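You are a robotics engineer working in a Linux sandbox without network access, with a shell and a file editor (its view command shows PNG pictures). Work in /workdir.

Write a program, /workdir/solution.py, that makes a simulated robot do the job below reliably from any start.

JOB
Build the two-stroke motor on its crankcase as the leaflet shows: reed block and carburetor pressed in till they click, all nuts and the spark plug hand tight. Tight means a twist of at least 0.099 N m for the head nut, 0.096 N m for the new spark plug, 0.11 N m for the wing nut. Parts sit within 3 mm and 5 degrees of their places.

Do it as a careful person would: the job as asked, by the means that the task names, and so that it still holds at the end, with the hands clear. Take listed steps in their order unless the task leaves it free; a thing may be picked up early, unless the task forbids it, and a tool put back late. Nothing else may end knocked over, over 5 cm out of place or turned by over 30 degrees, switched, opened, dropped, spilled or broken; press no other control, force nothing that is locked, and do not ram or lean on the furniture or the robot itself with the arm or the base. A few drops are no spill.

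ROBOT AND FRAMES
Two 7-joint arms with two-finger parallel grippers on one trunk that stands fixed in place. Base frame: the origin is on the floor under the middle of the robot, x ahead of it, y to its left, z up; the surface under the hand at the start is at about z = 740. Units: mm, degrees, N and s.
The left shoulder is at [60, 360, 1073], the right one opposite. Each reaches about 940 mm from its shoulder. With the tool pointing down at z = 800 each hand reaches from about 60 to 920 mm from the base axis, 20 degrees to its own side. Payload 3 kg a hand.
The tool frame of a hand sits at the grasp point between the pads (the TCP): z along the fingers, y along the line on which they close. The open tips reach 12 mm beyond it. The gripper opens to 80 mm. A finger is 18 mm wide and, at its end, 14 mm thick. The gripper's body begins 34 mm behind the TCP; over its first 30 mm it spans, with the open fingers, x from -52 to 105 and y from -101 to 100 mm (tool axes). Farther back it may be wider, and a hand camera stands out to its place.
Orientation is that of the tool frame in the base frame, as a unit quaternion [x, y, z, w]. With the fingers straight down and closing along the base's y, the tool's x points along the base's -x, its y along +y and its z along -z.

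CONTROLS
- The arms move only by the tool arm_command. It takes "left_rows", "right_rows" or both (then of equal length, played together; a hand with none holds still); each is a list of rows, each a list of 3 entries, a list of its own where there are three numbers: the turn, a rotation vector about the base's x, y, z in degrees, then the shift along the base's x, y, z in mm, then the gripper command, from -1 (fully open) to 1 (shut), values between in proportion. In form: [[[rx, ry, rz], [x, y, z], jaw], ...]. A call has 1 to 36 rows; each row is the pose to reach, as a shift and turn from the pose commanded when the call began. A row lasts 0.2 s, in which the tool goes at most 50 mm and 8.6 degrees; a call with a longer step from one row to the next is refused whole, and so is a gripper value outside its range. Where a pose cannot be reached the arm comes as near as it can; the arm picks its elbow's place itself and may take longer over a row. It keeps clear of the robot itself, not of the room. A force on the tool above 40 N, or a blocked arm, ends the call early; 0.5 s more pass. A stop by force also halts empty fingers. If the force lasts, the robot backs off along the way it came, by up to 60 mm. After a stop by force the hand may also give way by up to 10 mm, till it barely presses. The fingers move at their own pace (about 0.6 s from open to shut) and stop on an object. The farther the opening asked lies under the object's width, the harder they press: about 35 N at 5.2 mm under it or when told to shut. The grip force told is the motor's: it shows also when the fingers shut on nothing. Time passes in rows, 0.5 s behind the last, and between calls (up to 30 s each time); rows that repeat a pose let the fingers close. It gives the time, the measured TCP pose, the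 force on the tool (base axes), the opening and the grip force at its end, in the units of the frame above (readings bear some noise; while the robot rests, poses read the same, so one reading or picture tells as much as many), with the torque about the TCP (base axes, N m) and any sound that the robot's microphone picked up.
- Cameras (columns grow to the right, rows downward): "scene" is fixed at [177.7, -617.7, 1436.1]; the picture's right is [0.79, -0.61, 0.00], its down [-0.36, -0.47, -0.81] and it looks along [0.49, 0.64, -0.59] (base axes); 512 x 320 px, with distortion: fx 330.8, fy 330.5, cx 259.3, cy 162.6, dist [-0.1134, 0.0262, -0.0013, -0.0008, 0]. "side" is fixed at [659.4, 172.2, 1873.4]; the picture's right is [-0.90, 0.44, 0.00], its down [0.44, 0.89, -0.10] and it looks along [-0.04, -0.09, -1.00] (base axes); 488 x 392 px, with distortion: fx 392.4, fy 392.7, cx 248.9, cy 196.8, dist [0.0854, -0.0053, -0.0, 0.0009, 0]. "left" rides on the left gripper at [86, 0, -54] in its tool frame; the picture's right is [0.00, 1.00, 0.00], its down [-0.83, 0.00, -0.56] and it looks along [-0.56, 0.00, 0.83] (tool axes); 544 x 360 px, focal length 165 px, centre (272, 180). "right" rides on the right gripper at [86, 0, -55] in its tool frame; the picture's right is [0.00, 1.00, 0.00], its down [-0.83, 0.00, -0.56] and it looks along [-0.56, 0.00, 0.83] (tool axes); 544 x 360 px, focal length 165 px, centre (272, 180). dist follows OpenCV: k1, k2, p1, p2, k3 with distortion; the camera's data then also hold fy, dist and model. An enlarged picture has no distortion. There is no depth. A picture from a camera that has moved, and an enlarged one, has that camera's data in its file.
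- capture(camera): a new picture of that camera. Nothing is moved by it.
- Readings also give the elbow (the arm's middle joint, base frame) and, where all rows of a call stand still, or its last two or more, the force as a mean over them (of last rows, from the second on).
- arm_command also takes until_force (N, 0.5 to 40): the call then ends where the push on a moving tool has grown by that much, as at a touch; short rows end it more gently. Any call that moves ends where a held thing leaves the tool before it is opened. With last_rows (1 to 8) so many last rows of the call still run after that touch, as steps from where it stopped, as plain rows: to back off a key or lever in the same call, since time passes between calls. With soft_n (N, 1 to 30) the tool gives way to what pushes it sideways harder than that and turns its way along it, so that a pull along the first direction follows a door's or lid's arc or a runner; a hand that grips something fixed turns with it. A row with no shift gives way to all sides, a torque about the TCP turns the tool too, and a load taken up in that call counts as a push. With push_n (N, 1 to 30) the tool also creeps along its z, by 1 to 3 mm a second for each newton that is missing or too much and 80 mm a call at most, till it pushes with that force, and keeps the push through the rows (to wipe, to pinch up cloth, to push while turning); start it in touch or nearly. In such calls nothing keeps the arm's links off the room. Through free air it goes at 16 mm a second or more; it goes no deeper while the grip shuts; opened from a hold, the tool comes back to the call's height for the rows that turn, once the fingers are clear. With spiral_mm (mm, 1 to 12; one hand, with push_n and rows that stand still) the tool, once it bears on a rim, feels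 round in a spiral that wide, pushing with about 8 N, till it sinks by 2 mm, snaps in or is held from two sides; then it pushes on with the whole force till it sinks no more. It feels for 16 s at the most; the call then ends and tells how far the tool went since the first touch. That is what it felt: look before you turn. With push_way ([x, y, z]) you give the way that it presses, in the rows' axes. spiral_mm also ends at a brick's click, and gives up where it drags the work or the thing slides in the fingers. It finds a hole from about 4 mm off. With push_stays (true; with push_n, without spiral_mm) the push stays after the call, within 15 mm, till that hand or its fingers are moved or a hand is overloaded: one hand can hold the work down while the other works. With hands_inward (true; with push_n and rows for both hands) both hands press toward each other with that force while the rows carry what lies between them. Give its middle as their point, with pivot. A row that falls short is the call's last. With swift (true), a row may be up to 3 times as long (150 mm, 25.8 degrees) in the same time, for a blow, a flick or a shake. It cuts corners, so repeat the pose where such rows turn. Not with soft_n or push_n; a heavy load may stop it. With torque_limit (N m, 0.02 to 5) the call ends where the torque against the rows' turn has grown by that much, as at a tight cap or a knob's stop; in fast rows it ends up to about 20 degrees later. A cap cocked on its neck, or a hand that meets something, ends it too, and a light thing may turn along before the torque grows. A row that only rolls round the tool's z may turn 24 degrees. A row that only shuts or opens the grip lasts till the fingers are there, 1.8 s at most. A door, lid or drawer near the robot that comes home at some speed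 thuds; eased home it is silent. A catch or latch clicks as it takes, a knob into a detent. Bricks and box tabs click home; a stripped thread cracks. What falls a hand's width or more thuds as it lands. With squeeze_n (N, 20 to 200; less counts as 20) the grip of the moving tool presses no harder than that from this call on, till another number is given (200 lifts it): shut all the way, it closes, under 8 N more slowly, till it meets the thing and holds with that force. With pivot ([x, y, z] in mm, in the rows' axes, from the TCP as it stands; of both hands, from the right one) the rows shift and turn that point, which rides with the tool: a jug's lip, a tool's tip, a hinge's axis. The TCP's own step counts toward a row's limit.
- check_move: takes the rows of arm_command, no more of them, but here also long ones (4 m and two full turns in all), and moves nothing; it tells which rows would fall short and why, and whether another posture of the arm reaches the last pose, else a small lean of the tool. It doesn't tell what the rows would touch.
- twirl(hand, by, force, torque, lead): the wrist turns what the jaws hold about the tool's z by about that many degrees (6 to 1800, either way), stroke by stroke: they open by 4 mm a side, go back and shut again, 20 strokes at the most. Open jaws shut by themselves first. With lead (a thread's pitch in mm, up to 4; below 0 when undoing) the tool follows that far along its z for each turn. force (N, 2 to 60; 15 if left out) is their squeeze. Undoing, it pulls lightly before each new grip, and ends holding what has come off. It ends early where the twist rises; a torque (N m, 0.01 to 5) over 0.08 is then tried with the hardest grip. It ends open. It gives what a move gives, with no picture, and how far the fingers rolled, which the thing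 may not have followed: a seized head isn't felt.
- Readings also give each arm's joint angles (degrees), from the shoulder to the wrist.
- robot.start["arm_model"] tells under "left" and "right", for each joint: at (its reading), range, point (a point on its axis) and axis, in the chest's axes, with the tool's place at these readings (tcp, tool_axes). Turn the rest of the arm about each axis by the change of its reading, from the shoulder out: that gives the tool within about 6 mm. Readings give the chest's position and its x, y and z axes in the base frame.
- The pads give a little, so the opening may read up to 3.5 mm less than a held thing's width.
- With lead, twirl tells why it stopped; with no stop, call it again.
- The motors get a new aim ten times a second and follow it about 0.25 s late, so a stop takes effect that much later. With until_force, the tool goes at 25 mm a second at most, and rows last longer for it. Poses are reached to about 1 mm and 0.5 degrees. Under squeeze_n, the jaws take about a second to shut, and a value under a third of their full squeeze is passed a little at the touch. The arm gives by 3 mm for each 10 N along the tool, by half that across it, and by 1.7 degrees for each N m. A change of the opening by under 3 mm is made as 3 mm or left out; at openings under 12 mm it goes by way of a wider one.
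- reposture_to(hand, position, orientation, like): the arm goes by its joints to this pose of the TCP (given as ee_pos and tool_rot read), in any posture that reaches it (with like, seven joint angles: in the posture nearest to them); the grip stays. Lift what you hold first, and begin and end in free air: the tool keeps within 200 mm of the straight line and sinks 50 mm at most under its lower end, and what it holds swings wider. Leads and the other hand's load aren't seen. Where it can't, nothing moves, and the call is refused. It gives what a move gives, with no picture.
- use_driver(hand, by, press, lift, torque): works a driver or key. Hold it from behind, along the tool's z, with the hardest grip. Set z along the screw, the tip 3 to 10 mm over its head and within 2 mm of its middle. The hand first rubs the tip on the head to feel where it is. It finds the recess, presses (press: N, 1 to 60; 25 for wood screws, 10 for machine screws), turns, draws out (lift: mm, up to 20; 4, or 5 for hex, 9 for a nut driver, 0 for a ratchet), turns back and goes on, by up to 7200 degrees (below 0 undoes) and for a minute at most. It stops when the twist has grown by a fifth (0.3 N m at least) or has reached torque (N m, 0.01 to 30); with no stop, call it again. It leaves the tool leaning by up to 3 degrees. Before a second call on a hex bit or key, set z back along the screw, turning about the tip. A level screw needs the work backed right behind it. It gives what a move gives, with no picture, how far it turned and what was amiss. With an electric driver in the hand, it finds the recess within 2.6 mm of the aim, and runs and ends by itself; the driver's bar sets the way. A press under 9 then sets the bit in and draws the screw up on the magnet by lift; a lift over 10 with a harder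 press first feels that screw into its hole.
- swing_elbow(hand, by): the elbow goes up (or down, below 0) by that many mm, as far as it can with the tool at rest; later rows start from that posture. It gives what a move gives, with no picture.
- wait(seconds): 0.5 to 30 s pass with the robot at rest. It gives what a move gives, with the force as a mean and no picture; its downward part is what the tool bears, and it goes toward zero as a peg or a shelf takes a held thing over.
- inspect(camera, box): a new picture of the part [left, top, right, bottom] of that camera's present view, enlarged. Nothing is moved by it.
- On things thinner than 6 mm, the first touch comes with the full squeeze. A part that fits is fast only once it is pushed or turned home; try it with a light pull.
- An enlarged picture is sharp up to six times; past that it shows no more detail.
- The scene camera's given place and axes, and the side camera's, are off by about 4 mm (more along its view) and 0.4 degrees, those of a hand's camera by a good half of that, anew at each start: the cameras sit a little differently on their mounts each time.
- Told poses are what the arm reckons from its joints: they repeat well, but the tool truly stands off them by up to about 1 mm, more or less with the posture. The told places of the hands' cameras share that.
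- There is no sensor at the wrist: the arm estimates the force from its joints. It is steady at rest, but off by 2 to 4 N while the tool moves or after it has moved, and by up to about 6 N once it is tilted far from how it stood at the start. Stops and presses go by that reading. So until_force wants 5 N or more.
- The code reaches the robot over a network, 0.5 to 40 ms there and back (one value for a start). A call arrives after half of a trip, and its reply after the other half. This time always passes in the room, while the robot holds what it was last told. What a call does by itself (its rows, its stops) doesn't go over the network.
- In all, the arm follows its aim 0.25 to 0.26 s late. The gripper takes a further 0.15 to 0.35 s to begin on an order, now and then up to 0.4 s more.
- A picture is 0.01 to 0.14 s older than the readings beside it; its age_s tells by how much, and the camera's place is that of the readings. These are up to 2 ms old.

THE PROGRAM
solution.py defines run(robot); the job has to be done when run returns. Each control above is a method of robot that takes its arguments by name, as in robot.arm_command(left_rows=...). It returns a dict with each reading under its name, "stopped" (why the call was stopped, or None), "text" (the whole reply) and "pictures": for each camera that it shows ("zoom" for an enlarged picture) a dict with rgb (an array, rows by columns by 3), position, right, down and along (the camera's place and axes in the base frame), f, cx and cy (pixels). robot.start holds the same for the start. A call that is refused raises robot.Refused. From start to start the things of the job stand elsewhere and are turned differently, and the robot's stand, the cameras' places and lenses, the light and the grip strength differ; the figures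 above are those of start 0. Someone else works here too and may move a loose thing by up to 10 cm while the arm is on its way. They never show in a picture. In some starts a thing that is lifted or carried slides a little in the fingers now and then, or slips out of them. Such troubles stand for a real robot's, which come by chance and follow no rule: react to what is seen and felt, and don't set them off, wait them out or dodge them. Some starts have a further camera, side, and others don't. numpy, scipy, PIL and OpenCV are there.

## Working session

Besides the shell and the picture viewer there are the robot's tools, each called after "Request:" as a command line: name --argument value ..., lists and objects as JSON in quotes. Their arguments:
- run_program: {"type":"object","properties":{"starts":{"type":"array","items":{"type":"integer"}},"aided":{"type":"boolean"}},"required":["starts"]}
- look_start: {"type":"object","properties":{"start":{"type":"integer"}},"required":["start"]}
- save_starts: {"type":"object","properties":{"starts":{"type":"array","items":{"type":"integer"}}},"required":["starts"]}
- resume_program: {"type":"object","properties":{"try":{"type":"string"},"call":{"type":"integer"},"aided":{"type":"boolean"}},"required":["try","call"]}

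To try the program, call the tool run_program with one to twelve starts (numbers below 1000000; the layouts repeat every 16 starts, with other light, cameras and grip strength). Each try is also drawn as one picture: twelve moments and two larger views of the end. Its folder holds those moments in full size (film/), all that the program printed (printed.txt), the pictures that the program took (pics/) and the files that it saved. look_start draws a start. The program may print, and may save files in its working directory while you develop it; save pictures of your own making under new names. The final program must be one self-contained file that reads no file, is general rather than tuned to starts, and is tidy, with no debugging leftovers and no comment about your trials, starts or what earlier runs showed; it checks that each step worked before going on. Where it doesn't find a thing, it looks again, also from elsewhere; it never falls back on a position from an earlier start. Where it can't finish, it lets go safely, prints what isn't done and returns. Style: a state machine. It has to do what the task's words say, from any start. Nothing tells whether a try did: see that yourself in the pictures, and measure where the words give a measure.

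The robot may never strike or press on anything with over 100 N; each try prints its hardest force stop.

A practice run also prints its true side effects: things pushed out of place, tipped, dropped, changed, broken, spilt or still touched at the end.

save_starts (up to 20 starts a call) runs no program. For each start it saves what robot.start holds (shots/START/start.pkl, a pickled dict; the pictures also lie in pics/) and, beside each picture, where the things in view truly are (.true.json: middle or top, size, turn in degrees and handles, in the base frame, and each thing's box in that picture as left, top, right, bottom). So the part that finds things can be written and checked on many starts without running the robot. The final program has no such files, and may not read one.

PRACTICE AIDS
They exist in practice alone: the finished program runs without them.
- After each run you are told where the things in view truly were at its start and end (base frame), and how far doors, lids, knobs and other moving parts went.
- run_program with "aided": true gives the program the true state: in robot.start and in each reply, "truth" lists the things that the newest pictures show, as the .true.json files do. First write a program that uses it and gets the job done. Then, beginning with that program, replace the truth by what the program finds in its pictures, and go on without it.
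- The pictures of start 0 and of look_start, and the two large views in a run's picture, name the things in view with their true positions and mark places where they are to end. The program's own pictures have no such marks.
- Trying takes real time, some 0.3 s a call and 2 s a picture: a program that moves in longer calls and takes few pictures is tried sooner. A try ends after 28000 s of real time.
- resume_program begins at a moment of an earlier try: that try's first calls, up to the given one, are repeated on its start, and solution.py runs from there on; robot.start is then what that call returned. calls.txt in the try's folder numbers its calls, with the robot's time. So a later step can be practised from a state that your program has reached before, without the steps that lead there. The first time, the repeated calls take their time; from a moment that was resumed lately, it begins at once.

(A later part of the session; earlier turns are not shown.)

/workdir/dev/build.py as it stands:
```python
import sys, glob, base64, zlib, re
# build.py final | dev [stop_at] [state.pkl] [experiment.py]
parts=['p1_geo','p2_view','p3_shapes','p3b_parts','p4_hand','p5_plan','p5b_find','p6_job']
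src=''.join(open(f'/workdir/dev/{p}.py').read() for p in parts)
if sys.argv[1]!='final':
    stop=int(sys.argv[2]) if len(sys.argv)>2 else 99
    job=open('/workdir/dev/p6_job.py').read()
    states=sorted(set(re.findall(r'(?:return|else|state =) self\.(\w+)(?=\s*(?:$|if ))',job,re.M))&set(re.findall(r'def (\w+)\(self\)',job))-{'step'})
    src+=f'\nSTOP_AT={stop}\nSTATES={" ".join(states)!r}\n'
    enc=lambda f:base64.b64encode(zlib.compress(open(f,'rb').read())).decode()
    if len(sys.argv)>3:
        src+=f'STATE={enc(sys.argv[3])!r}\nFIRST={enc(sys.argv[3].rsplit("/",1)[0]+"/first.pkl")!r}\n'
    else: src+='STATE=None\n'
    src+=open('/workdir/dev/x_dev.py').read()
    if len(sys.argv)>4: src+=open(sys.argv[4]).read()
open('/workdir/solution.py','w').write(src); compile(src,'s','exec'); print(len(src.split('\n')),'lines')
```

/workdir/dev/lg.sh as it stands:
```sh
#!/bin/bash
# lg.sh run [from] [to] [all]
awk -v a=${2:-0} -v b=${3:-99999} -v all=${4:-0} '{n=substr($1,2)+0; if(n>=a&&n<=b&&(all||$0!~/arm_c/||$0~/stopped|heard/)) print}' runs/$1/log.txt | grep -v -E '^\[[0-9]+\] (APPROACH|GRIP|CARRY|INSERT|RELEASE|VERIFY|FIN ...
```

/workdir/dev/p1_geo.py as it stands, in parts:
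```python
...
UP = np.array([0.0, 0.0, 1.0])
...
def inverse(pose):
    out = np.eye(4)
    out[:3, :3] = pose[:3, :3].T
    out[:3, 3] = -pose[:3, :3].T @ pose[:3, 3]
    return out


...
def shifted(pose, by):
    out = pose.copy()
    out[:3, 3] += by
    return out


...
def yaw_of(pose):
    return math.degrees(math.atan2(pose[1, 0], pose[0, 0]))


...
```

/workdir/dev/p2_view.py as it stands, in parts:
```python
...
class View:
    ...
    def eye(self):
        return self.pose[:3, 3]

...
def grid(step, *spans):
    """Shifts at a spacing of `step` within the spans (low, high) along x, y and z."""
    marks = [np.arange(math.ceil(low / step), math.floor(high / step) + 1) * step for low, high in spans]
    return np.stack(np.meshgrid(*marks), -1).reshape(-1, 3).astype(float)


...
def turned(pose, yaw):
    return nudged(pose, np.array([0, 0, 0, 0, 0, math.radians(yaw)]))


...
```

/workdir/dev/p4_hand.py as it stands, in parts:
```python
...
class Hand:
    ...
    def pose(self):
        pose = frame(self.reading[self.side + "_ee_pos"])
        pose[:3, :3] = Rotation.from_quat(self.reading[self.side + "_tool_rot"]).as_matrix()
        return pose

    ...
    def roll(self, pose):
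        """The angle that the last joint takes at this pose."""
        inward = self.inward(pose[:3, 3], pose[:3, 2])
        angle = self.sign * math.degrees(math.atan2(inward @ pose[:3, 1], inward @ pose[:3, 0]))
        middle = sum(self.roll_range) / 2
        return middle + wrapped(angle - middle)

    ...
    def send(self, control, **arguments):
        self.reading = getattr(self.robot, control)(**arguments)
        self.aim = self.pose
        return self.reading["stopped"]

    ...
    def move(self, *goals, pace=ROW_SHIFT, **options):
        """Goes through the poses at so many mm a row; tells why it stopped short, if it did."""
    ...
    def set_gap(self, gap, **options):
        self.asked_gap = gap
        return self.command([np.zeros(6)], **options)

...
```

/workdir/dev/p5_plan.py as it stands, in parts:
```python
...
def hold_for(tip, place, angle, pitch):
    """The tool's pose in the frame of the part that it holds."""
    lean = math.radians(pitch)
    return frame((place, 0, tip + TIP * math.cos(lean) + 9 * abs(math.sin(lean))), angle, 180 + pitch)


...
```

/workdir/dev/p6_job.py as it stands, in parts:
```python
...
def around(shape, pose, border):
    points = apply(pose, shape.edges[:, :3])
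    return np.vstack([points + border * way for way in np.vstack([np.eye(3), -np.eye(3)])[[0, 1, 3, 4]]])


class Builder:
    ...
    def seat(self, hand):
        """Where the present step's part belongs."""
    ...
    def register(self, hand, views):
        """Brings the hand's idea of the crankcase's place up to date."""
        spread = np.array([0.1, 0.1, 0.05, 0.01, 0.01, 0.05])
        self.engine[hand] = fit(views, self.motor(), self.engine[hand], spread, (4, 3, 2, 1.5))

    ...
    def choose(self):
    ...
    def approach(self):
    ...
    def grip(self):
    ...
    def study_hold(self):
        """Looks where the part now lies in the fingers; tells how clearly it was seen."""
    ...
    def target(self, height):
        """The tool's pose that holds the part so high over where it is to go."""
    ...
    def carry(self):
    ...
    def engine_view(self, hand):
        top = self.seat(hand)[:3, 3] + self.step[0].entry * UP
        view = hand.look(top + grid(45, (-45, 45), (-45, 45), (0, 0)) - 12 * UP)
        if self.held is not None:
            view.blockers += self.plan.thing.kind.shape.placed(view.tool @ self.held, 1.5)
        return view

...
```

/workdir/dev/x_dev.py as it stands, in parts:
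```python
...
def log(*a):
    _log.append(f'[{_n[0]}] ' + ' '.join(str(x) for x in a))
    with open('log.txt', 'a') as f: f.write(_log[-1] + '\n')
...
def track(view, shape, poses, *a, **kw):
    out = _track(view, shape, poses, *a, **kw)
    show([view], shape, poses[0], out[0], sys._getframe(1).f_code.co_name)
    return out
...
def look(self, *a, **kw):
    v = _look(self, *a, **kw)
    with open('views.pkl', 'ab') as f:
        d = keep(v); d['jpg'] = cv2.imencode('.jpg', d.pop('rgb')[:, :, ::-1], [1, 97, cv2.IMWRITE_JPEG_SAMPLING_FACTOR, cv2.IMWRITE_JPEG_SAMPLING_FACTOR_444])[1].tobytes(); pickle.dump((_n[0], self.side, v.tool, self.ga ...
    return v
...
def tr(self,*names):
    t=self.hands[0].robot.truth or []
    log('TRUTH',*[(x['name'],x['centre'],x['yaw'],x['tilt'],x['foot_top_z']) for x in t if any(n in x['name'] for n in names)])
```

```bash
cd /workdir; grep -c heard runs/024_start0/log.txt; cat > dev/e1.py <<'EOF'
def EXPERIMENT(self):
    self.choose(); self.approach(); self.grip(); self.carry()
    plan=self.plan; hand=plan.hand; kind=plan.thing.kind
    self.register(hand, [self.engine_view(hand)])
    hand.move(self.target(kind.entry + 8), pace=12); self.study_hold()
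    hand.move(self.target(kind.entry + 2), pace=3)
    hand.move(self.target(7), pace=1)
    nut=shifted(hand.pose@self.held,-2*UP); self.held=None
    hand.set_gap(40)
    def see():
        view=hand.look(around(kind.shape,nut,5))
        p,c=track(view,kind.shape,[turned(nut,y) for y in (0,-8,8,-16,16)],grid(0.5,(-1,1),(-1,1),(-3,3)),0.5,np.array([1,1,3,.5,.5,10]),np.eye(4))
        log('nut in tool',(inverse(view.tool)@p)[:3,3],'h',(p-self.seat(hand))[:3,3],'yaw',round(yaw_of(p),1),round(c,2)); return p
    for i in range(16):
        nut=see()
        if i%3==0: tr(self,'wing','carb','reed')
        goal=min((nut@hold_for(6.5,0,a,0) for a in (90,270)),key=lambda g:abs(hand.roll(g)+130))
        hand.move(goal)
        hand.set_gap(0,squeeze_n=200)
        hand.move(shifted(hand.aim,-5*UP),pace=2)
        before=hand.pose
        stop=hand.send("twirl", hand=hand.side, by=150, force=30, torque=0.15, lead=0.8)
        hand.asked_gap=40
        nut=turned(nut,yaw_of(hand.pose)-yaw_of(before))
        hand.move(shifted(hand.pose,4*UP))
        if stop: break
    see(); tr(self,'wing','carb','reed')
    return None
EOF
python dev/build.py dev 99 runs/019_start0/state_500.pkl dev/e1.py
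```

```text
0
1568 lines
```

Request:
resume_program --try "019_start0" --call 500 --aided true

```text
start 0: the program ran to its end; ended at 1496 s after 26 calls; force stops 0; side effects: none; picture: runs/025_start0/film.png
truly, at the start (base frame, mm): base gasket middle [676.0, 365.0, 761.0], turned -98.0 degrees; finned cylinder middle [785.0, 240.0, 766.0], turned -101.0 degrees; head gasket middle [659.0, 246.0, 761.0], turned -98.0 degrees; cylinder head middle [776.0, 393.0, 754.0], turned -99.0 degrees; head washer middle [607.0, 390.0, 760.0], turned -98.0 degrees; head washer middle [599.0, 340.0, 760.0], turned -98.0 degrees; head washer middle [592.0, 291.0, 760.0], turned -98.0 degrees; head washer middle [585.0, 241.0, 760.0], turned -98.0 degrees; filter dish middle [754.0, -153.0, 745.0], turned -104.0 degrees; pleated filter middle [804.0, -238.0, 754.0], turned -108.0 degrees; filter cover middle [721.0, -350.0, 745.0], turned -101.0 degrees; head nut middle [603.0, -137.0, 746.0], turned -53.0 degrees; head nut middle [674.0, -187.0, 746.0], turned -42.0 degrees; head nut middle [648.0, -97.0, 746.0], turned -31.0 degrees; head nut middle [614.0, -288.0, 746.0], turned -33.0 degrees; new spark plug middle [929.0, -164.0, 789.0], turned -106.0 degrees
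truly, at the end (base frame, mm): finned cylinder middle [735.0, 88.0, 848.0], turned -90.0 degrees; head gasket middle [735.0, 80.0, 874.0], turned -90.0 degrees; cylinder head middle [735.0, 80.0, 889.0], turned -90.0 degrees; head washer middle [715.0, 53.0, 901.0], turned 22.0 degrees; head washer middle [715.0, 108.0, 901.0], turned -24.0 degrees; filter dish middle [736.0, -22.0, 890.0], turned -135.0 degrees; pleated filter middle [736.0, -22.0, 901.0], turned -94.0 degrees; filter cover middle [735.0, -22.0, 913.0], turned -43.0 degrees; head nut middle [755.0, 53.0, 909.0], turned -38.0 degrees; head nut middle [755.0, 107.0, 909.0], turned -2.0 degrees; head nut middle [715.0, 107.0, 909.0], turned 33.0 degrees; head nut middle [715.0, 53.0, 909.0], turned -90.0 degrees; new spark plug middle [735.0, 80.0, 926.0], turned -135.0 degrees; reed block middle [735.0, -22.0, 822.0], turned 89.0 degrees; small carburetor middle [735.0, -37.0, 880.0], turned -91.0 degrees; wing nut middle [735.0, -22.0, 932.0], turned -154.0 degrees
```

```bash
cd /workdir; W=330 dev/lg.sh 025_start0 519 999 1 | grep -v fit | sed -E 's/ t [0-9.]+//; s/arm_c r//; s/: the force on.*//; s/\{[^}]*\}//; s/ M \[[^]]*\]//' | head -60
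```

```text
[519] nut in tool [1.19 0.52 19.28] h [-0.45 0.38 5.22] yaw -94.2 0.49
[519] TRUTH ('reed block', [735.0, -22.0, 821.0], 90.0, 0, [800.0, 841.0]) ('small carburetor', [735.0, -36.0, 879.0], -90.0, 0, [831.0, 927.0]) ('wing nut', [735.0, -22.0, 931.0], -94.0, 0, [922.0, 940.0])
[520]  21 [735.1, -21.3, 939.5] F [0.7, -0.6, 0.0] gap 39.7 0.1 
[521]  1 [734.2, -21.7, 939.8] F [-0.1, -0.2, 0.2] gap 39.7 0.1 
[522]  1  [734.3, -21.6, 939.9] F [0.0, 0.0, 0.2] gap 29.8 35.3 
[523]  3 [734.5, -21.4, 939.9] F [-1.8, -1.3, 8.3] gap 29.8 35.2 
[524] twirl r 0  [734.6, -21.5, 939.7] F [0.4, 0.0, 0.1] gap 29.8 35.4 fingers rolled: 60.0 strokes: 1 stopped: it has come off its thread and is still held
[525]  1 [734.4, -21.5, 943.5] F [-0.4, -1.8, 0.5] gap 39.7 0.2 heard: pop
[526] nut in tool [1.11 -0.3 21.65] h [0.34 -0.41 5.93] yaw -154.5 0.57
[526] TRUTH ('reed block', [735.0, -22.0, 822.0], 89.0, 0, [801.0, 842.0]) ('small carburetor', [735.0, -37.0, 880.0], -91.0, 0, [832.0, 928.0]) ('wing nut', [735.0, -22.0, 932.0], -154.0, 0, [923.0, 941.0])
[526] END 40
```

```bash
cd /workdir; ls; ls dev; ls runs | tail -30; wc -l dev/p*.py
```

```text
dev
pics
runs
shots
solution.py
start0
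base0.py
build.py
e0.py
e1.py
ed.py
lay0.pkl
lay1.pkl
lay10.pkl
lay11.pkl
lay12.pkl
lay13.pkl
lay14.pkl
lay15.pkl
lay2.pkl
lay3.pkl
lay4.pkl
lay5.pkl
lay6.pkl
lay7.pkl
lay8.pkl
lay9.pkl
lg.sh
lib.py
lib2.py
lib3.py
m1.py
m2.py
m3.py
m4.py
m5.py
m6.py
m7.py
measure.py
mklay.py
mont.py
p1_geo.py
p2_view.py
p3_shapes.py
p3b_parts.py
p4_hand.py
p5_plan.py
p5b_find.py
p6_job.py
pic.py
sv.py
t1.py
t10.py
t11.py
t12.py
t13.py
t14.py
t15.py
t2.py
t3.py
t4.py
t5.py
t6.py
t7.py
t8.py
t9.py
x_dev.py
x_survey.py
008_start5
008_start6
008_start7
008_start8
009_start3
010_start0
010_start2
010_start4
010_start6
011_start6
012_start0
012_start4
012_start7
012_start9
013_start7
014_start7
015_start0
015_start3
015_start5
015_start9
016_start0
017_start0
018_start0
019_start0
020_start0
021_start0
022_start0
023_start0
024_start0
025_start0
  188 dev/p1_geo.py
  260 dev/p2_view.py
  120 dev/p3_shapes.py
  105 dev/p3b_parts.py
  168 dev/p4_hand.py
  112 dev/p5_plan.py
   44 dev/p5b_find.py
  423 dev/p6_job.py
   19 dev/pic.py
 1439 total
```

```bash
cd /workdir/dev; cat p1_geo.py p2_view.py p3_shapes.py
```

```text
import functools
import itertools
import math
from dataclasses import dataclass

import cv2
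import numpy as np
from scipy.spatial.transform import Rotation

UP = np.array([0.0, 0.0, 1.0])


# ---------------------------------------------------------------- frames

def frame(shift=(0, 0, 0), yaw=0.0, pitch=0.0, roll=0.0):
    """A 4 x 4 pose from a place and turns (degrees) about z, then the new y, then the new x."""
    pose = np.eye(4)
    pose[:3, :3] = Rotation.from_euler("ZYX", [yaw, pitch, roll], degrees=True).as_matrix()
    pose[:3, 3] = shift
    return pose


def inverse(pose):
    out = np.eye(4)
    out[:3, :3] = pose[:3, :3].T
    out[:3, 3] = -pose[:3, :3].T @ pose[:3, 3]
    return out


def apply(pose, points):
    return np.asarray(points, float) @ pose[:3, :3].T + pose[:3, 3]


def shifted(pose, by):
    out = pose.copy()
    out[:3, 3] += by
    return out


def nudged(pose, step):
    """The pose shifted by step[:3] and turned in place by the rotation vector step[3:] (radians)."""
    out = shifted(pose, step[:3])
    out[:3, :3] = Rotation.from_rotvec(step[3:]).as_matrix() @ pose[:3, :3]
    return out


def turn_between(start, end):
    """The rotation vector (degrees, outer axes) that turns one pose into the other."""
    return Rotation.from_matrix(end[:3, :3] @ start[:3, :3].T).as_rotvec(degrees=True)


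def yaw_of(pose):
    return math.degrees(math.atan2(pose[1, 0], pose[0, 0]))


def tilt_of(pose):
    return math.degrees(math.acos(min(1.0, max(-1.0, pose[2, 2]))))


def wrapped(angle, period=360.0):
    return (angle + period / 2) % period - period / 2


def norm(vector):
    return float(np.linalg.norm(vector))


def unit(vectors):
    return vectors / np.maximum(np.linalg.norm(vectors, axis=-1, keepdims=True), 1e-9)


# ---------------------------------------------------------------- shapes

class Solid:
    """An upright prism whose outline is a rectangle with round corners; a disc is all corner."""

    def __init__(self, half_x, half_y, corner, low, high, at=(0, 0), pose=None):
        self.half = np.array([half_x, half_y, (high - low) / 2], float)
        self.corner = corner
        self.pose = frame((at[0], at[1], (low + high) / 2))
        if pose is not None:
            self.pose = pose @ self.pose

    def placed(self, pose, grown=0.0):
        x, y, z = self.half + grown
        return Solid(x, y, self.corner + grown, -z, z, pose=pose @ self.pose)

    def distance(self, points):
        """Signed distance of points from the surface."""
        local = np.abs(apply(inverse(self.pose), points)) - self.half
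        flat = local[..., :2] + self.corner
        across = np.linalg.norm(np.maximum(flat, 0), axis=-1) + np.minimum(flat.max(-1), 0) - self.corner
        both = np.stack([across, local[..., 2]], -1)
        return np.linalg.norm(np.maximum(both, 0), axis=-1) + np.minimum(both.max(-1), 0)

    def points(self, spacing):
        """Points all over the surface."""
        marks = [np.linspace(-half, half, math.ceil(2 * half / spacing) + 1) for half in self.half]
        faces = [np.meshgrid(*marks[:axis], marks[axis][[0, -1]], *marks[axis + 1:]) for axis in range(3)]
        local = np.vstack([np.stack(face, -1).reshape(-1, 3) for face in faces])
        core = np.clip(local[:, :2], self.corner - self.half[:2], self.half[:2] - self.corner)
        beyond = local[:, :2] - core
        local[:, :2] = core + unit(beyond) * np.minimum(np.linalg.norm(beyond, axis=1, keepdims=True), self.corner)
        return apply(self.pose, local)

    def hides(self, points, eye):
        """Which of the points lie behind this solid as seen from the eye."""
        to_local = inverse(self.pose)
        start = apply(to_local, points)
        way = apply(to_local, eye) - start
        way[np.abs(way) < 1e-9] = 1e-9
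        ends = np.stack([(-self.half - start) / way, (self.half - start) / way])
        enter, leave = np.maximum(ends.min(0).max(1), 0), np.minimum(ends.max(0).min(1), 1)
        hidden = np.zeros(len(start), bool)
        crossing = np.flatnonzero(enter < leave)
        if len(crossing):
            steps = enter[crossing, None] + (leave - enter)[crossing, None] * np.linspace(0.03, 0.97, 9)
            inside = start[crossing, None] + steps[..., None] * way[crossing, None]
            hidden[crossing] = self.distance(apply(self.pose, inside)).min(1) < -0.25
        return hidden


def disc(radius, low, high, at=(0, 0)):
    return Solid(radius, radius, radius, low, high, at)


def edge_rows(points, tangents, radius=0.0):
    """Edge samples as rows: place, tangent, the side it is seen from (zero for all) and a rod's signed radius."""
    count = len(points)
    return np.column_stack([points, unit(tangents), np.zeros((count, 3)), np.full(count, radius)])


def ring(radius, z, at=(0, 0), count=24):
    angles = np.linspace(0, 2 * np.pi, count, endpoint=False)
    cos, sin = np.cos(angles), np.sin(angles)
    return edge_rows(np.column_stack([at[0] + radius * cos, at[1] + radius * sin, np.full(count, z)]),
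                     np.column_stack([-sin, cos, 0 * cos]))


def line(start, end, count, radius=0.0):
    start, end = np.array(start, float), np.array(end, float)
    steps = (np.arange(count)[:, None] + 0.5) / count
    return edge_rows(start + steps * (end - start), np.tile(end - start, (count, 1)), radius)


def rod(radius, low, high, at=(0, 0), count=6):
    return np.vstack([line((*at, low), (*at, high), count, side * radius) for side in (-1, 1)])


def polygon(corners, z, trim, count):
    corners = np.column_stack([corners, np.full(len(corners), z)])
    return np.vstack([line(a + trim * unit(b - a), b - trim * unit(b - a), count)
                      for a, b in zip(corners, np.roll(corners, -1, axis=0))])


def rectangle(half_x, half_y, corner, z, at=(0, 0), count=12):
    return polygon(np.array([(1, 1), (-1, 1), (-1, -1), (1, -1)]) * (half_x, half_y) + at, z, corner, count)


def round_corners(half_x, half_y, corner, z, count=4):
    arcs = moved_edges(ring(corner, z, count=4 * count), frame(yaw=45 / count))
    arcs[:, :2] += np.sign(arcs[:, :2]) * (half_x - corner, half_y - corner)
    return arcs


def hexagon_corners(flats):
    angles = np.radians(30 + 60 * np.arange(6))
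    return np.column_stack([np.cos(angles), np.sin(angles)]) * flats / math.sqrt(3)


def hexagon(flats, z, count=5):
    return polygon(hexagon_corners(flats), z, 0.06 * flats, count)


def near(edges, side=1):
    """Of a level outline, only the half that lies toward the eye."""
    out = edges.copy()
    out[:, 6:9] = side * np.cross(edges[:, 3:6], UP)
    return out


def far(edges):
    return near(edges, -1)


def moved_edges(edges, pose):
    turn = pose[:3, :3].T
    return np.column_stack([apply(pose, edges[:, :3]), edges[:, 3:6] @ turn, edges[:, 6:9] @ turn, edges[:, 9]])


# ---------------------------------------------------------------- pictures

class View:
    """A hand camera's picture, its corrected pose and the edge fields that shapes are matched against."""

    def __init__(self, picture, correction, offset=0.0):
        axes = np.column_stack([picture["right"], picture["down"], picture["along"]])
        self.told = np.eye(4)
        self.told[:3, :3] = Rotation.from_matrix(axes).as_matrix()
        self.told[:3, 3] = np.asarray(picture["position"]) - offset
        self.pose = self.told @ correction
        self.focal = float(picture["f"])
        self.centre = np.array([picture["cx"], picture["cy"]], float) - 0.5
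        self.rgb = np.asarray(picture["rgb"], np.float32)[..., :3]
        self.size = np.array(self.rgb.shape[1::-1])
        self.blockers = []
        mix = np.array([[0.3, 0.5, 0.2], [1.2, -1.2, 0.0], [0.6, 0.6, -1.2]], np.float32)
        self.tones = cv2.GaussianBlur(np.log(self.rgb + 25) @ mix.T, (0, 0), 0.8)
        self.tones[..., 1:] = cv2.GaussianBlur(self.tones[..., 1:], (0, 0), 0.8)
        self.grain = float(np.median(np.linalg.norm(self.tones[:, 2:] - self.tones[:, :-2], axis=-1))) / 2 + 0.001
        self.fields = {}

    @property
    def eye(self):
        return self.pose[:3, 3]

    def project(self, points):
        local = apply(inverse(self.pose), points)
        return self.centre + self.focal * local[..., :2] / np.maximum(local[..., 2:], 1.0)

    def frames(self, points, border=4):
        pixels = self.project(points)
        return np.all((pixels > border) & (pixels < self.size - 1 - border), axis=-1)

    def unhidden(self, points, solids=()):
        seen = np.ones(len(points), bool)
        for solid in itertools.chain(solids, self.blockers):
            if seen.any():
                seen[seen] = ~solid.hides(points[seen], self.eye)
        return seen

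    def facing(self, edges):
        return edges[np.sum(edges[:, 6:9] * (self.eye - edges[:, :3]), axis=1) >= 0]

    def seen(self, shape, pose, framed=True):
        """The shape's edge samples that this view can show, and their share of those that face it."""
        edges = self.facing(moved_edges(shape.edges, pose))
        points = self.outline(edges)[0]
        keep = self.frames(points) if framed else np.ones(len(points), bool)
        keep[keep] = self.unhidden(points[keep], shape.placed(pose))
        return edges[keep], keep.mean()

    def outline(self, edges):
        """Where edge samples lie as seen from here: places, pixels and the edges' normals in the picture."""
        points, tangents, radius = edges[:, :3], edges[:, 3:6], edges[:, 9:]
        side = np.cross(tangents, points - self.eye)
        share = np.minimum(np.abs(radius) / np.maximum(np.linalg.norm(side, axis=1, keepdims=True), 1e-6), 0.9)
        toward = unit(np.cross(tangents, side))
        points = points + radius * np.sqrt(1 - share ** 2) * unit(side) + np.abs(radius) * share * toward
        pixels = self.project(points)
        along = unit(self.project(points + 0.1 * tangents) - pixels)
        return points, pixels, np.column_stack([-along[:, 1], along[:, 0]])

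    def field(self, blur):
        """Per pixel, how clearly an edge runs there and which way, as a complex number of the doubled angle."""
        if blur not in self.fields:
            self.fields[blur] = edge_field(self.tones, blur)
        return self.fields[blur]

    def colour(self, points):
        return sample(self.rgb, self.project(points)[None])[0]

    def nearest_edges(self, pixels, normals, reach):
        """For each sample the offset along its normal to the likeliest edge, and that edge's weight."""
        steps = np.arange(-2 * reach - 1.5, 2 * reach + 1.6, 0.5)
        along = np.column_stack([normals[:, 1], -normals[:, 0]])
        spots = pixels[:, None] + steps[None, :, None] * normals[:, None]
        profile = sum(sample(self.tones, spots + side * along[:, None]) for side in (-2, -1, 0, 1, 2)) / 5
        slope = np.linalg.norm(profile[:, 2:] - profile[:, :-2], axis=-1)
        before, middle, after = slope[:, :-2], slope[:, 1:-1], slope[:, 2:]
        peaks = np.where((middle >= before) & (middle > after), middle, 0)
        best = np.argmax(np.sqrt(peaks) * np.exp(-0.5 * (steps[2:-2] / reach) ** 2), axis=1)
        a, b, c, peak = (values[np.arange(len(best)), best] for values in (before, middle, after, peaks))
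        offset = steps[2:-2][best] + 0.25 * np.clip((a - c) / np.minimum(a - 2 * b + c, -1e-9), -2, 2)
        return offset, peak ** 2 / (peak ** 2 + (2.5 * self.grain + 0.004) ** 2)


def sample(image, pixels):
    pixels = np.clip(pixels, -1e4, 1e4).astype(np.float32)
    return cv2.remap(image, pixels[..., 0], pixels[..., 1], cv2.INTER_LINEAR, borderMode=cv2.BORDER_REPLICATE)


def edge_field(tones, blur):
    smooth = cv2.GaussianBlur(tones, (0, 0), 0.6 * blur)
    dx = cv2.Sobel(smooth, cv2.CV_32F, 1, 0, scale=0.125)
    dy = cv2.Sobel(smooth, cv2.CV_32F, 0, 1, scale=0.125)
    parts = np.stack([(dx * dx - dy * dy).sum(-1), (2 * dx * dy).sum(-1), (dx * dx + dy * dy).sum(-1)], -1)
    parts = cv2.GaussianBlur(parts, (0, 0), 0.6 * blur)
    floor = 6 * float(np.percentile(parts[..., 2], 35)) + (0.012 / blur) ** 2
    around = cv2.GaussianBlur(parts[..., 2], (0, 0), 2.5 * blur)
    return parts[..., :2] / (parts[..., 2:] + 0.35 * around[..., None] + floor)


def doubled(normals):
    return np.stack([normals[..., 0] ** 2 - normals[..., 1] ** 2, 2 * normals[..., 0] * normals[..., 1]], -1)


# ---------------------------------------------------------------- matching shapes to pictures

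def match(view, shape, pose, shifts, blur):
    """How well the picture bears out the shape's edges at the pose moved by each of the shifts (up to 1)."""
    edges, share = view.seen(shape, pose, framed=False)
    scores = np.zeros(len(shifts))
    if len(edges) < 8:
        return scores
    points, _, normals = view.outline(edges)
    local = apply(inverse(view.pose), points).astype(np.float32)
    moves = (shifts @ view.pose[:3, :3]).astype(np.float32)
    wanted, field = doubled(normals).astype(np.float32), view.field(blur)

    def total(chosen, samples):
        x, y, z = (moves[chosen, None, axis] + local[None, samples, axis] for axis in range(3))
        scale = np.float32(view.focal) / np.maximum(z, 1)
        found = cv2.remap(field, x * scale + np.float32(view.centre[0]), y * scale + np.float32(view.centre[1]),
                          cv2.INTER_LINEAR)
        return found.reshape(len(found), -1) @ wanted[samples].ravel()

    chosen = np.arange(len(shifts))
    if len(shifts) > 400:
        chosen = np.argsort(-total(chosen, slice(0, None, max(1, len(edges) // 22))))[:200]
    scores[chosen] = total(chosen, slice(None)) / len(edges)
    return scores * min(1.0, share / shape.usual_share)


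def blur_for(view, place, step):
    pixels = step * view.focal / max(apply(inverse(view.pose), place)[2], 30.0)
    return min((1.2, 1.7, 2.4, 3.4, 4.8, 6.8), key=lambda blur: abs(math.log(blur / (0.7 * pixels))))


def grid(step, *spans):
    """Shifts at a spacing of `step` within the spans (low, high) along x, y and z."""
    marks = [np.arange(math.ceil(low / step), math.floor(high / step) + 1) * step for low, high in spans]
    return np.stack(np.meshgrid(*marks), -1).reshape(-1, 3).astype(float)


def square(step, half):
    return grid(step, (-half, half), (-half, half), (0, 0))


def turned(pose, yaw):
    return nudged(pose, np.array([0, 0, 0, 0, 0, math.radians(yaw)]))


def yaw_steps(shape, step, span=360.0):
    count = math.ceil(min(span, shape.period) / math.degrees(1.3 * step / shape.radius))
    return (np.arange(count) - count // 2) * min(span, shape.period) / count if shape.period else [0.0]


def peaks(view, shape, pose, half, step, span=360.0, count=1):
    """The best matching poses within a square about the pose, as (score, pose)."""
    shifts, yaws = square(step, half), yaw_steps(shape, step, span)
    blur = blur_for(view, pose[:3, 3], step)
    scores = np.array([match(view, shape, turned(pose, yaw), shifts, blur) for yaw in yaws])
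    best, found = scores.max(0), []
    for _ in range(count):
        index = int(np.argmax(best))
        found.append((best[index], shifted(turned(pose, yaws[np.argmax(scores[:, index])]), shifts[index])))
        best = np.where(np.linalg.norm(shifts - shifts[index], axis=1) < max(0.5 * shape.radius, 6), -1, best)
    return found


def edge_equations(view, shape, pose, reach):
    """Linear equations that tie small changes of the shape's pose and of the camera's to the edges found."""
    edges, _ = view.seen(shape, pose)
    if len(edges) < 6:
        return np.zeros((0, 12)), np.zeros(0), np.zeros(0)
    points, pixels, normals = view.outline(edges)
    offsets, weights = view.nearest_edges(pixels, normals, reach)
    local = apply(inverse(view.pose), points)
    by_local = np.column_stack([normals, -np.sum(normals * local[:, :2], axis=1) / local[:, 2]])
    by_local *= view.focal / local[:, 2:]
    by_outer = by_local @ view.pose[:3, :3].T
    rows = np.hstack([by_outer, np.cross(points - pose[:3, 3], by_outer), -by_local, -np.cross(local, by_local)])
    return rows, offsets, weights


def solve_robustly(rows, offsets, weights, stiffness, slack, scale):
    """Least squares that plays stray edges down, with springs that pull the unknowns toward `slack`."""
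    step = np.zeros(len(slack))
    for _ in range(6):
        trust = weights / (1 + ((offsets - rows @ step) / scale) ** 2)
        weighted = rows.T * trust
        step = np.linalg.solve(weighted @ rows + np.diag(stiffness), weighted @ offsets + stiffness * slack)
    return step


def springs(spread):
    return 1 / np.r_[spread[:3], np.radians(spread[3:])] ** 2


def pose_error(pose, goal):
    return np.r_[goal[:3, 3] - pose[:3, 3], np.radians(turn_between(pose, goal))]


def fit(views, shape, pose, spread, reaches=(5, 4, 3, 2, 1.5), expected=None, axes=np.eye(4)):
    """The pose at which the shape's edges lie on the pictures'; spread tells how far each of the six
    coordinates (mm, degrees, along the given axes) may stray from the expected pose."""
    expected = pose if expected is None else expected
    basis = np.kron(np.eye(2), axes[:3, :3])
    for reach in reaches:
        rows, offsets, weights = map(np.concatenate, zip(*(edge_equations(view, shape, pose, reach) for view in views)))
        slack = pose_error(pose, expected) @ basis
        step = solve_robustly(rows[:, :6] @ basis, offsets, weights, springs(spread), slack, max(reach / 2.5, 0.6))
        pose = nudged(pose, basis @ step)
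    return pose


def clarity(view, shape, pose):
    """How well one view bears out a fitted pose, up to 1; None where it shows too little of the shape."""
    edges, share = view.seen(shape, pose)
    if share < 0.6 * shape.usual_share or len(edges) < 12:
        return None
    _, pixels, normals = view.outline(edges)
    return float(np.mean(np.sum(sample(view.field(1.2), pixels[None])[0] * doubled(normals), axis=1)))


def track(view, shape, poses, shifts, step, spread, axes):
    """The shape's pose near the first of the poses, searched for at each of them moved by each of the shifts
    (along the axes), and how clearly the view shows it there."""
    shape, shifts = shape.as_shown(view, poses[0]), shifts @ axes[:3, :3].T
    blur = blur_for(view, poses[0][:3, 3], step)
    scores = np.array([match(view, shape, pose, shifts, blur) - 0.003 * norm(turn_between(poses[0], pose)) for pose in poses])
    scores -= 0.004 * np.linalg.norm(shifts, axis=1)
    starts = [shifted(poses[index], shifts[np.argmax(scores[index])]) for index in np.argsort(-scores.max(1))[:3]]
    found = [fit([view], shape, pose, spread, (2.5 * blur, 1.5 * blur, 4, 3, 2), poses[0], axes) for pose in starts + poses[:1]]
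    return max(((pose, clarity(view, shape, pose) or 0.0) for pose in found),
               key=lambda seen: seen[1] - 0.006 * norm((seen[0] - poses[0])[:3, 3]))


def calibrate(views, shape, pose):
    """The camera's offset on its mount and the shape's pose that make views from all round agree."""
    correction, strays = np.eye(4), np.zeros((len(views), 3))
    stiffness = np.r_[springs(np.array([50, 50, 50, 0.05, 0.05, 20])), 4 * springs(np.array([2.5] * 3 + [0.25] * 3)),
                      np.full(strays.size, 4 / 0.15 ** 2)]
    for reach in (10, 8, 6, 4, 3, 2, 1.5, 1.5):
        blocks = []
        for index, view in enumerate(views):
            rows, offsets, weights = edge_equations(view, shape, pose, reach)
            own = np.zeros((len(rows), strays.size))
            own[:, 3 * index:3 * index + 3] = -rows[:, :3]
            blocks.append((np.hstack([rows, own]), offsets, weights))
        slack = np.r_[np.zeros(3), np.cross(pose[:3, 2], UP), pose_error(correction, np.eye(4)), -strays.ravel()]
        step = solve_robustly(*map(np.concatenate, zip(*blocks)), stiffness, slack, max(reach / 2.5, 0.6))
        pose, correction = nudged(pose, step[:6]), correction @ nudged(np.eye(4), step[6:12])
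        strays += step[12:].reshape(-1, 3)
        for view, stray in zip(views, strays):
            view.pose = shifted(view.told @ correction, stray)
    return correction, pose


# ---------------------------------------------------------------- the things on the bench

class Shape:
    """A thing's edges and solids about its own origin, which lies on its axis in the face it sits on."""

    def __init__(self, edges, solids, period, step, usual_share=0.7):
        self.edges, self.solids = np.vstack(edges), solids
        self.period, self.step, self.usual_share = period, step, usual_share
        self.radius = float(np.linalg.norm(self.edges[:, :2], axis=1).max())

    def as_shown(self, view, pose):
        """This shape, taken to show no more of itself than it does at this pose."""
        return Shape([self.edges], self.solids, self.period, self.step, max(0.05, view.seen(self, pose)[1]))

    def placed(self, pose, grown=0.0):
        return [solid.placed(pose, grown) for solid in self.solids]

    def hull(self):
        return np.vstack([solid.points(12) for solid in self.solids])


STUDS = [(x, y) for x in (-27.0, 27.0) for y in (-20.0, 20.0)]
STUD_TOP = 92.0
DECK_HEIGHT = 80.0
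PORT = (102.0, 0.0)
RACK_HEIGHT = 26.0


def through_hole(radius, height, at=(0, 0), count=14):
    return np.vstack([near(ring(radius, height, at, count)), far(ring(radius, 0, at, count))])


def wing_edges():
    angles = np.radians(np.linspace(-30, 130, 6))
    cos, sin, flat = np.cos(angles), np.sin(angles), np.zeros(6)
    rim = edge_rows(np.column_stack([6.73 * cos, flat, 4.89 * sin]), np.column_stack([-6.73 * sin, flat, 4.89 * cos]))
    return np.vstack([moved_edges(rim, frame(yaw=yaw) @ frame((10.4, face, 11.75), pitch=-63))
                      for yaw in (0, 180) for face in (-1.12, 1.12)])


def upright_corners(flats, low, high, count=4):
    return np.vstack([line((*corner, low), (*corner, high), count) for corner in hexagon_corners(flats)])


def leaflet_shape():
    lean = frame((0, 0, 4), roll=-30)
    corners = apply(lean, [(-210, 0, 0), (210, 0, 0), (210, 0, 300), (-210, 0, 300)])
    return Shape([line(a, b, count) for a, b, count in zip(corners, np.roll(corners, -1, 0), (40, 20, 10, 20))],
                 [Solid(211, 4, 0, -3, 300, (0, 4), lean)], 360, 5.0, 0.5)


CRANKCASE = Shape(
    [rectangle(88, 33, 14, 0, (42, 0), 16), rectangle(14.3, 11.3, 1, 0, PORT, 7), rectangle(115, 62, 3, -76, (40, 0), 16),
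     far(ring(15.5, 33.3)), *(rod(2.68, 4, 76, stud, 9) for stud in STUDS), *(rod(2.95, 80, 90, stud, 4) for stud in STUDS),
     *(far(ring(2.1, STUD_TOP, stud, 8)) for stud in STUDS)],
    [Solid(88, 33, 13, -76, 0, (42, 0)), Solid(115, 62, 0, -80, -76, (40, 0)), disc(17.7, 0, 31),
     Solid(32, 12, 0, -70, -8, (0, 45)), Solid(32, 15, 0, -70, -8, (0, -48)),
     *(disc(2.65, 0, STUD_TOP, stud) for stud in STUDS)], 360, 4.0, 0.6)
LEAFLET = leaflet_shape()
BOARD = Shape(
    [far(rectangle(120, 70, 3, 9.5, count=16)), near(rectangle(120, 70, 3, 0, count=16)),
     *(line((-104, y, 18), (104, y, 18), 12) for y in (-47.6, -40.4))],
    [Solid(120, 70, 0, 0, 10), Solid(105, 3.7, 0, 10, 18, (0, -44)), *(Solid(30, 21, 0, 10, 20, (x, 28.5)) for x in (-60, 60))],
    360, 4.0)
RACK = Shape(
    [rectangle(105, 30, 3, 25.5, count=14), near(rectangle(105, 30, 3, 0, count=14))],
    [Solid(105, 30, 0, 0, RACK_HEIGHT)], 180, 4.0)
GASKET = Shape(
    [far(rectangle(39, 29, 7, 1.5)), near(rectangle(39, 29, 7, 0)), through_hole(18.1, 1.5, count=36),
     *(through_hole(3.33, 1.5, stud, 12) for stud in STUDS)],
    [Solid(39, 29, 6, 0.7, 0.8)], 180, 2.5)
CYLINDER = Shape(
    [rectangle(39, 29, 7, 52), ring(18, 52, count=30), *(ring(3.1, 52, stud, 10) for stud in STUDS),
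     near(rectangle(39, 28.7, 7, 0, count=8)), line((-52, -20, 32), (-52, 20, 32), 8), line((-55, -20, 32), (-55, 20, 32), 8)],
    [Solid(39, 29, 6, 0, 52), Solid(8, 20, 0, 8, 32, (-47, 0))], 360, 2.5)
HEAD = Shape(
    [*(ring(3.15, 24, stud, 12) for stud in STUDS), *(far(ring(7.5, 24, stud, 18)) for stud in STUDS),
     ring(5.1, 27, count=16), far(ring(10.3, 26)), near(rectangle(39, 29, 7, 0, count=8))],
    [Solid(39, 29, 6, 0, 24), disc(10, 24, 27)], 180, 1.6)
WASHER = Shape(
    [far(ring(7.12, 3.72)), near(ring(7.12, 0.25)), near(ring(3.96, 4, count=16)), far(ring(3.2, 3.26, count=16))],
    [disc(7.0, 0, 3.7)], 0, 1.1)
NUT = Shape(
    [hexagon(13, 12), ring(3.2, 12, count=18), near(hexagon(13, 0, 2)), upright_corners(13, 1, 11, 2)],
    [disc(6.9, 0, 12)], 60, 1.1)
PLUG = Shape(
    [hexagon(16, 22.3, 4), near(hexagon(14.5, 23.1, 3)), near(hexagon(16, 13, 3)), rod(7.75, 1, 11, count=4),
     near(ring(7.7, 0, count=18)), near(ring(5.5, 23.1, count=14)), rod(5.45, 24, 34, count=4), rod(5.1, 37, 45, count=3),
     near(ring(5.25, 45, count=14)), near(ring(4, 48.1, count=12)), rod(2.9, 49, 54.5, count=3), ring(2.95, 55.2, count=14),
     ring(2.16, 56, count=12)],
    [disc(5, -10, 0), disc(7.7, 0, 13), disc(8.1, 13, 22.3), disc(5.2, 22.3, 45), disc(2.8, 45, 55.2)], 60, 1.5)
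FLANGE = Shape(
    [side(outline(20.9, 17.9, 5.4, z, count=count)) for side, z in ((far, 8.2), (near, 0.7))
     for outline, count in ((rectangle, 8), (round_corners, 5))],
    [Solid(14, 11, 0, -20, 0), Solid(20.7, 17.7, 5.4, 0, 8.2), disc(14.8, 9, 19.5)], 180, 1.8)
REED = Shape(
    [FLANGE.edges, ring(14.8, 21, count=30), ring(11.5, 21), far(ring(10.2, 19.5)), near(ring(15.5, 16.3)), near(ring(15.5, 11))],
    FLANGE.solids, 180, 1.8)
CARBURETOR = Shape(
    [rod(2.27, 46, 70, count=6), rod(2.4, 74, 83, count=3), ring(14, 42, count=28), ring(10, 42), ring(4.8, 42, count=12),
     rod(14, 2, 40), near(ring(14, 0)), ring(14.8, 29.7, (26, 0), 28), near(ring(14.8, 22.8, (26, 0))),
     near(ring(13.7, 6.9, (26, 0)))],
    [disc(10, -10, 0), disc(14, 0, 42), disc(2.3, 42, 85), disc(14.8, 22.8, 29.7, (26, 0)), disc(13.7, 6, 23, (26, 0)),
     Solid(5, 2.5, 0, 23.5, 28.5, (45, 0)), Solid(3.5, 5, 0, 12, 35, (-17.5, 0))], 360, 2.0)
DISH = Shape(
    [far(ring(28, 10.7, count=48)), near(ring(27.9, 0, count=48)), near(ring(25, 10.7, count=24))],
    [disc(27.9, 0, 10.7)], 0, 2.0)
FILTER = Shape(
    [far(ring(23.5, 27.3, count=44)), ring(12.9, 27.3, count=28), near(ring(23.45, 0.3, count=44))],
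    [disc(23.4, 0, 27.3)], 0, 2.0)
COVER = Shape(
    [far(ring(27.9, 8.8, count=48)), near(ring(27.9, 0, count=48)), near(ring(3.5, 9.7, count=14)), far(ring(2.9, 9.1, count=14))],
    [disc(27.9, 0, 9.2)], 0, 2.0)
WING_NUT = Shape(
    [far(ring(6.0, 8.9, count=30)), near(ring(5.8, 9, count=24)), near(ring(6.1, 0, count=14)),
     near(ring(3.4, 9, count=28)), far(ring(2.9, 8.5, count=28)), wing_edges()],
    [disc(5.7, 0, 8.2), *(Solid(4.5, 1.1, 0, 7, 15.5, (side * 10, 0)) for side in (-1, 1))], 180, 1.1, 0.6)
```

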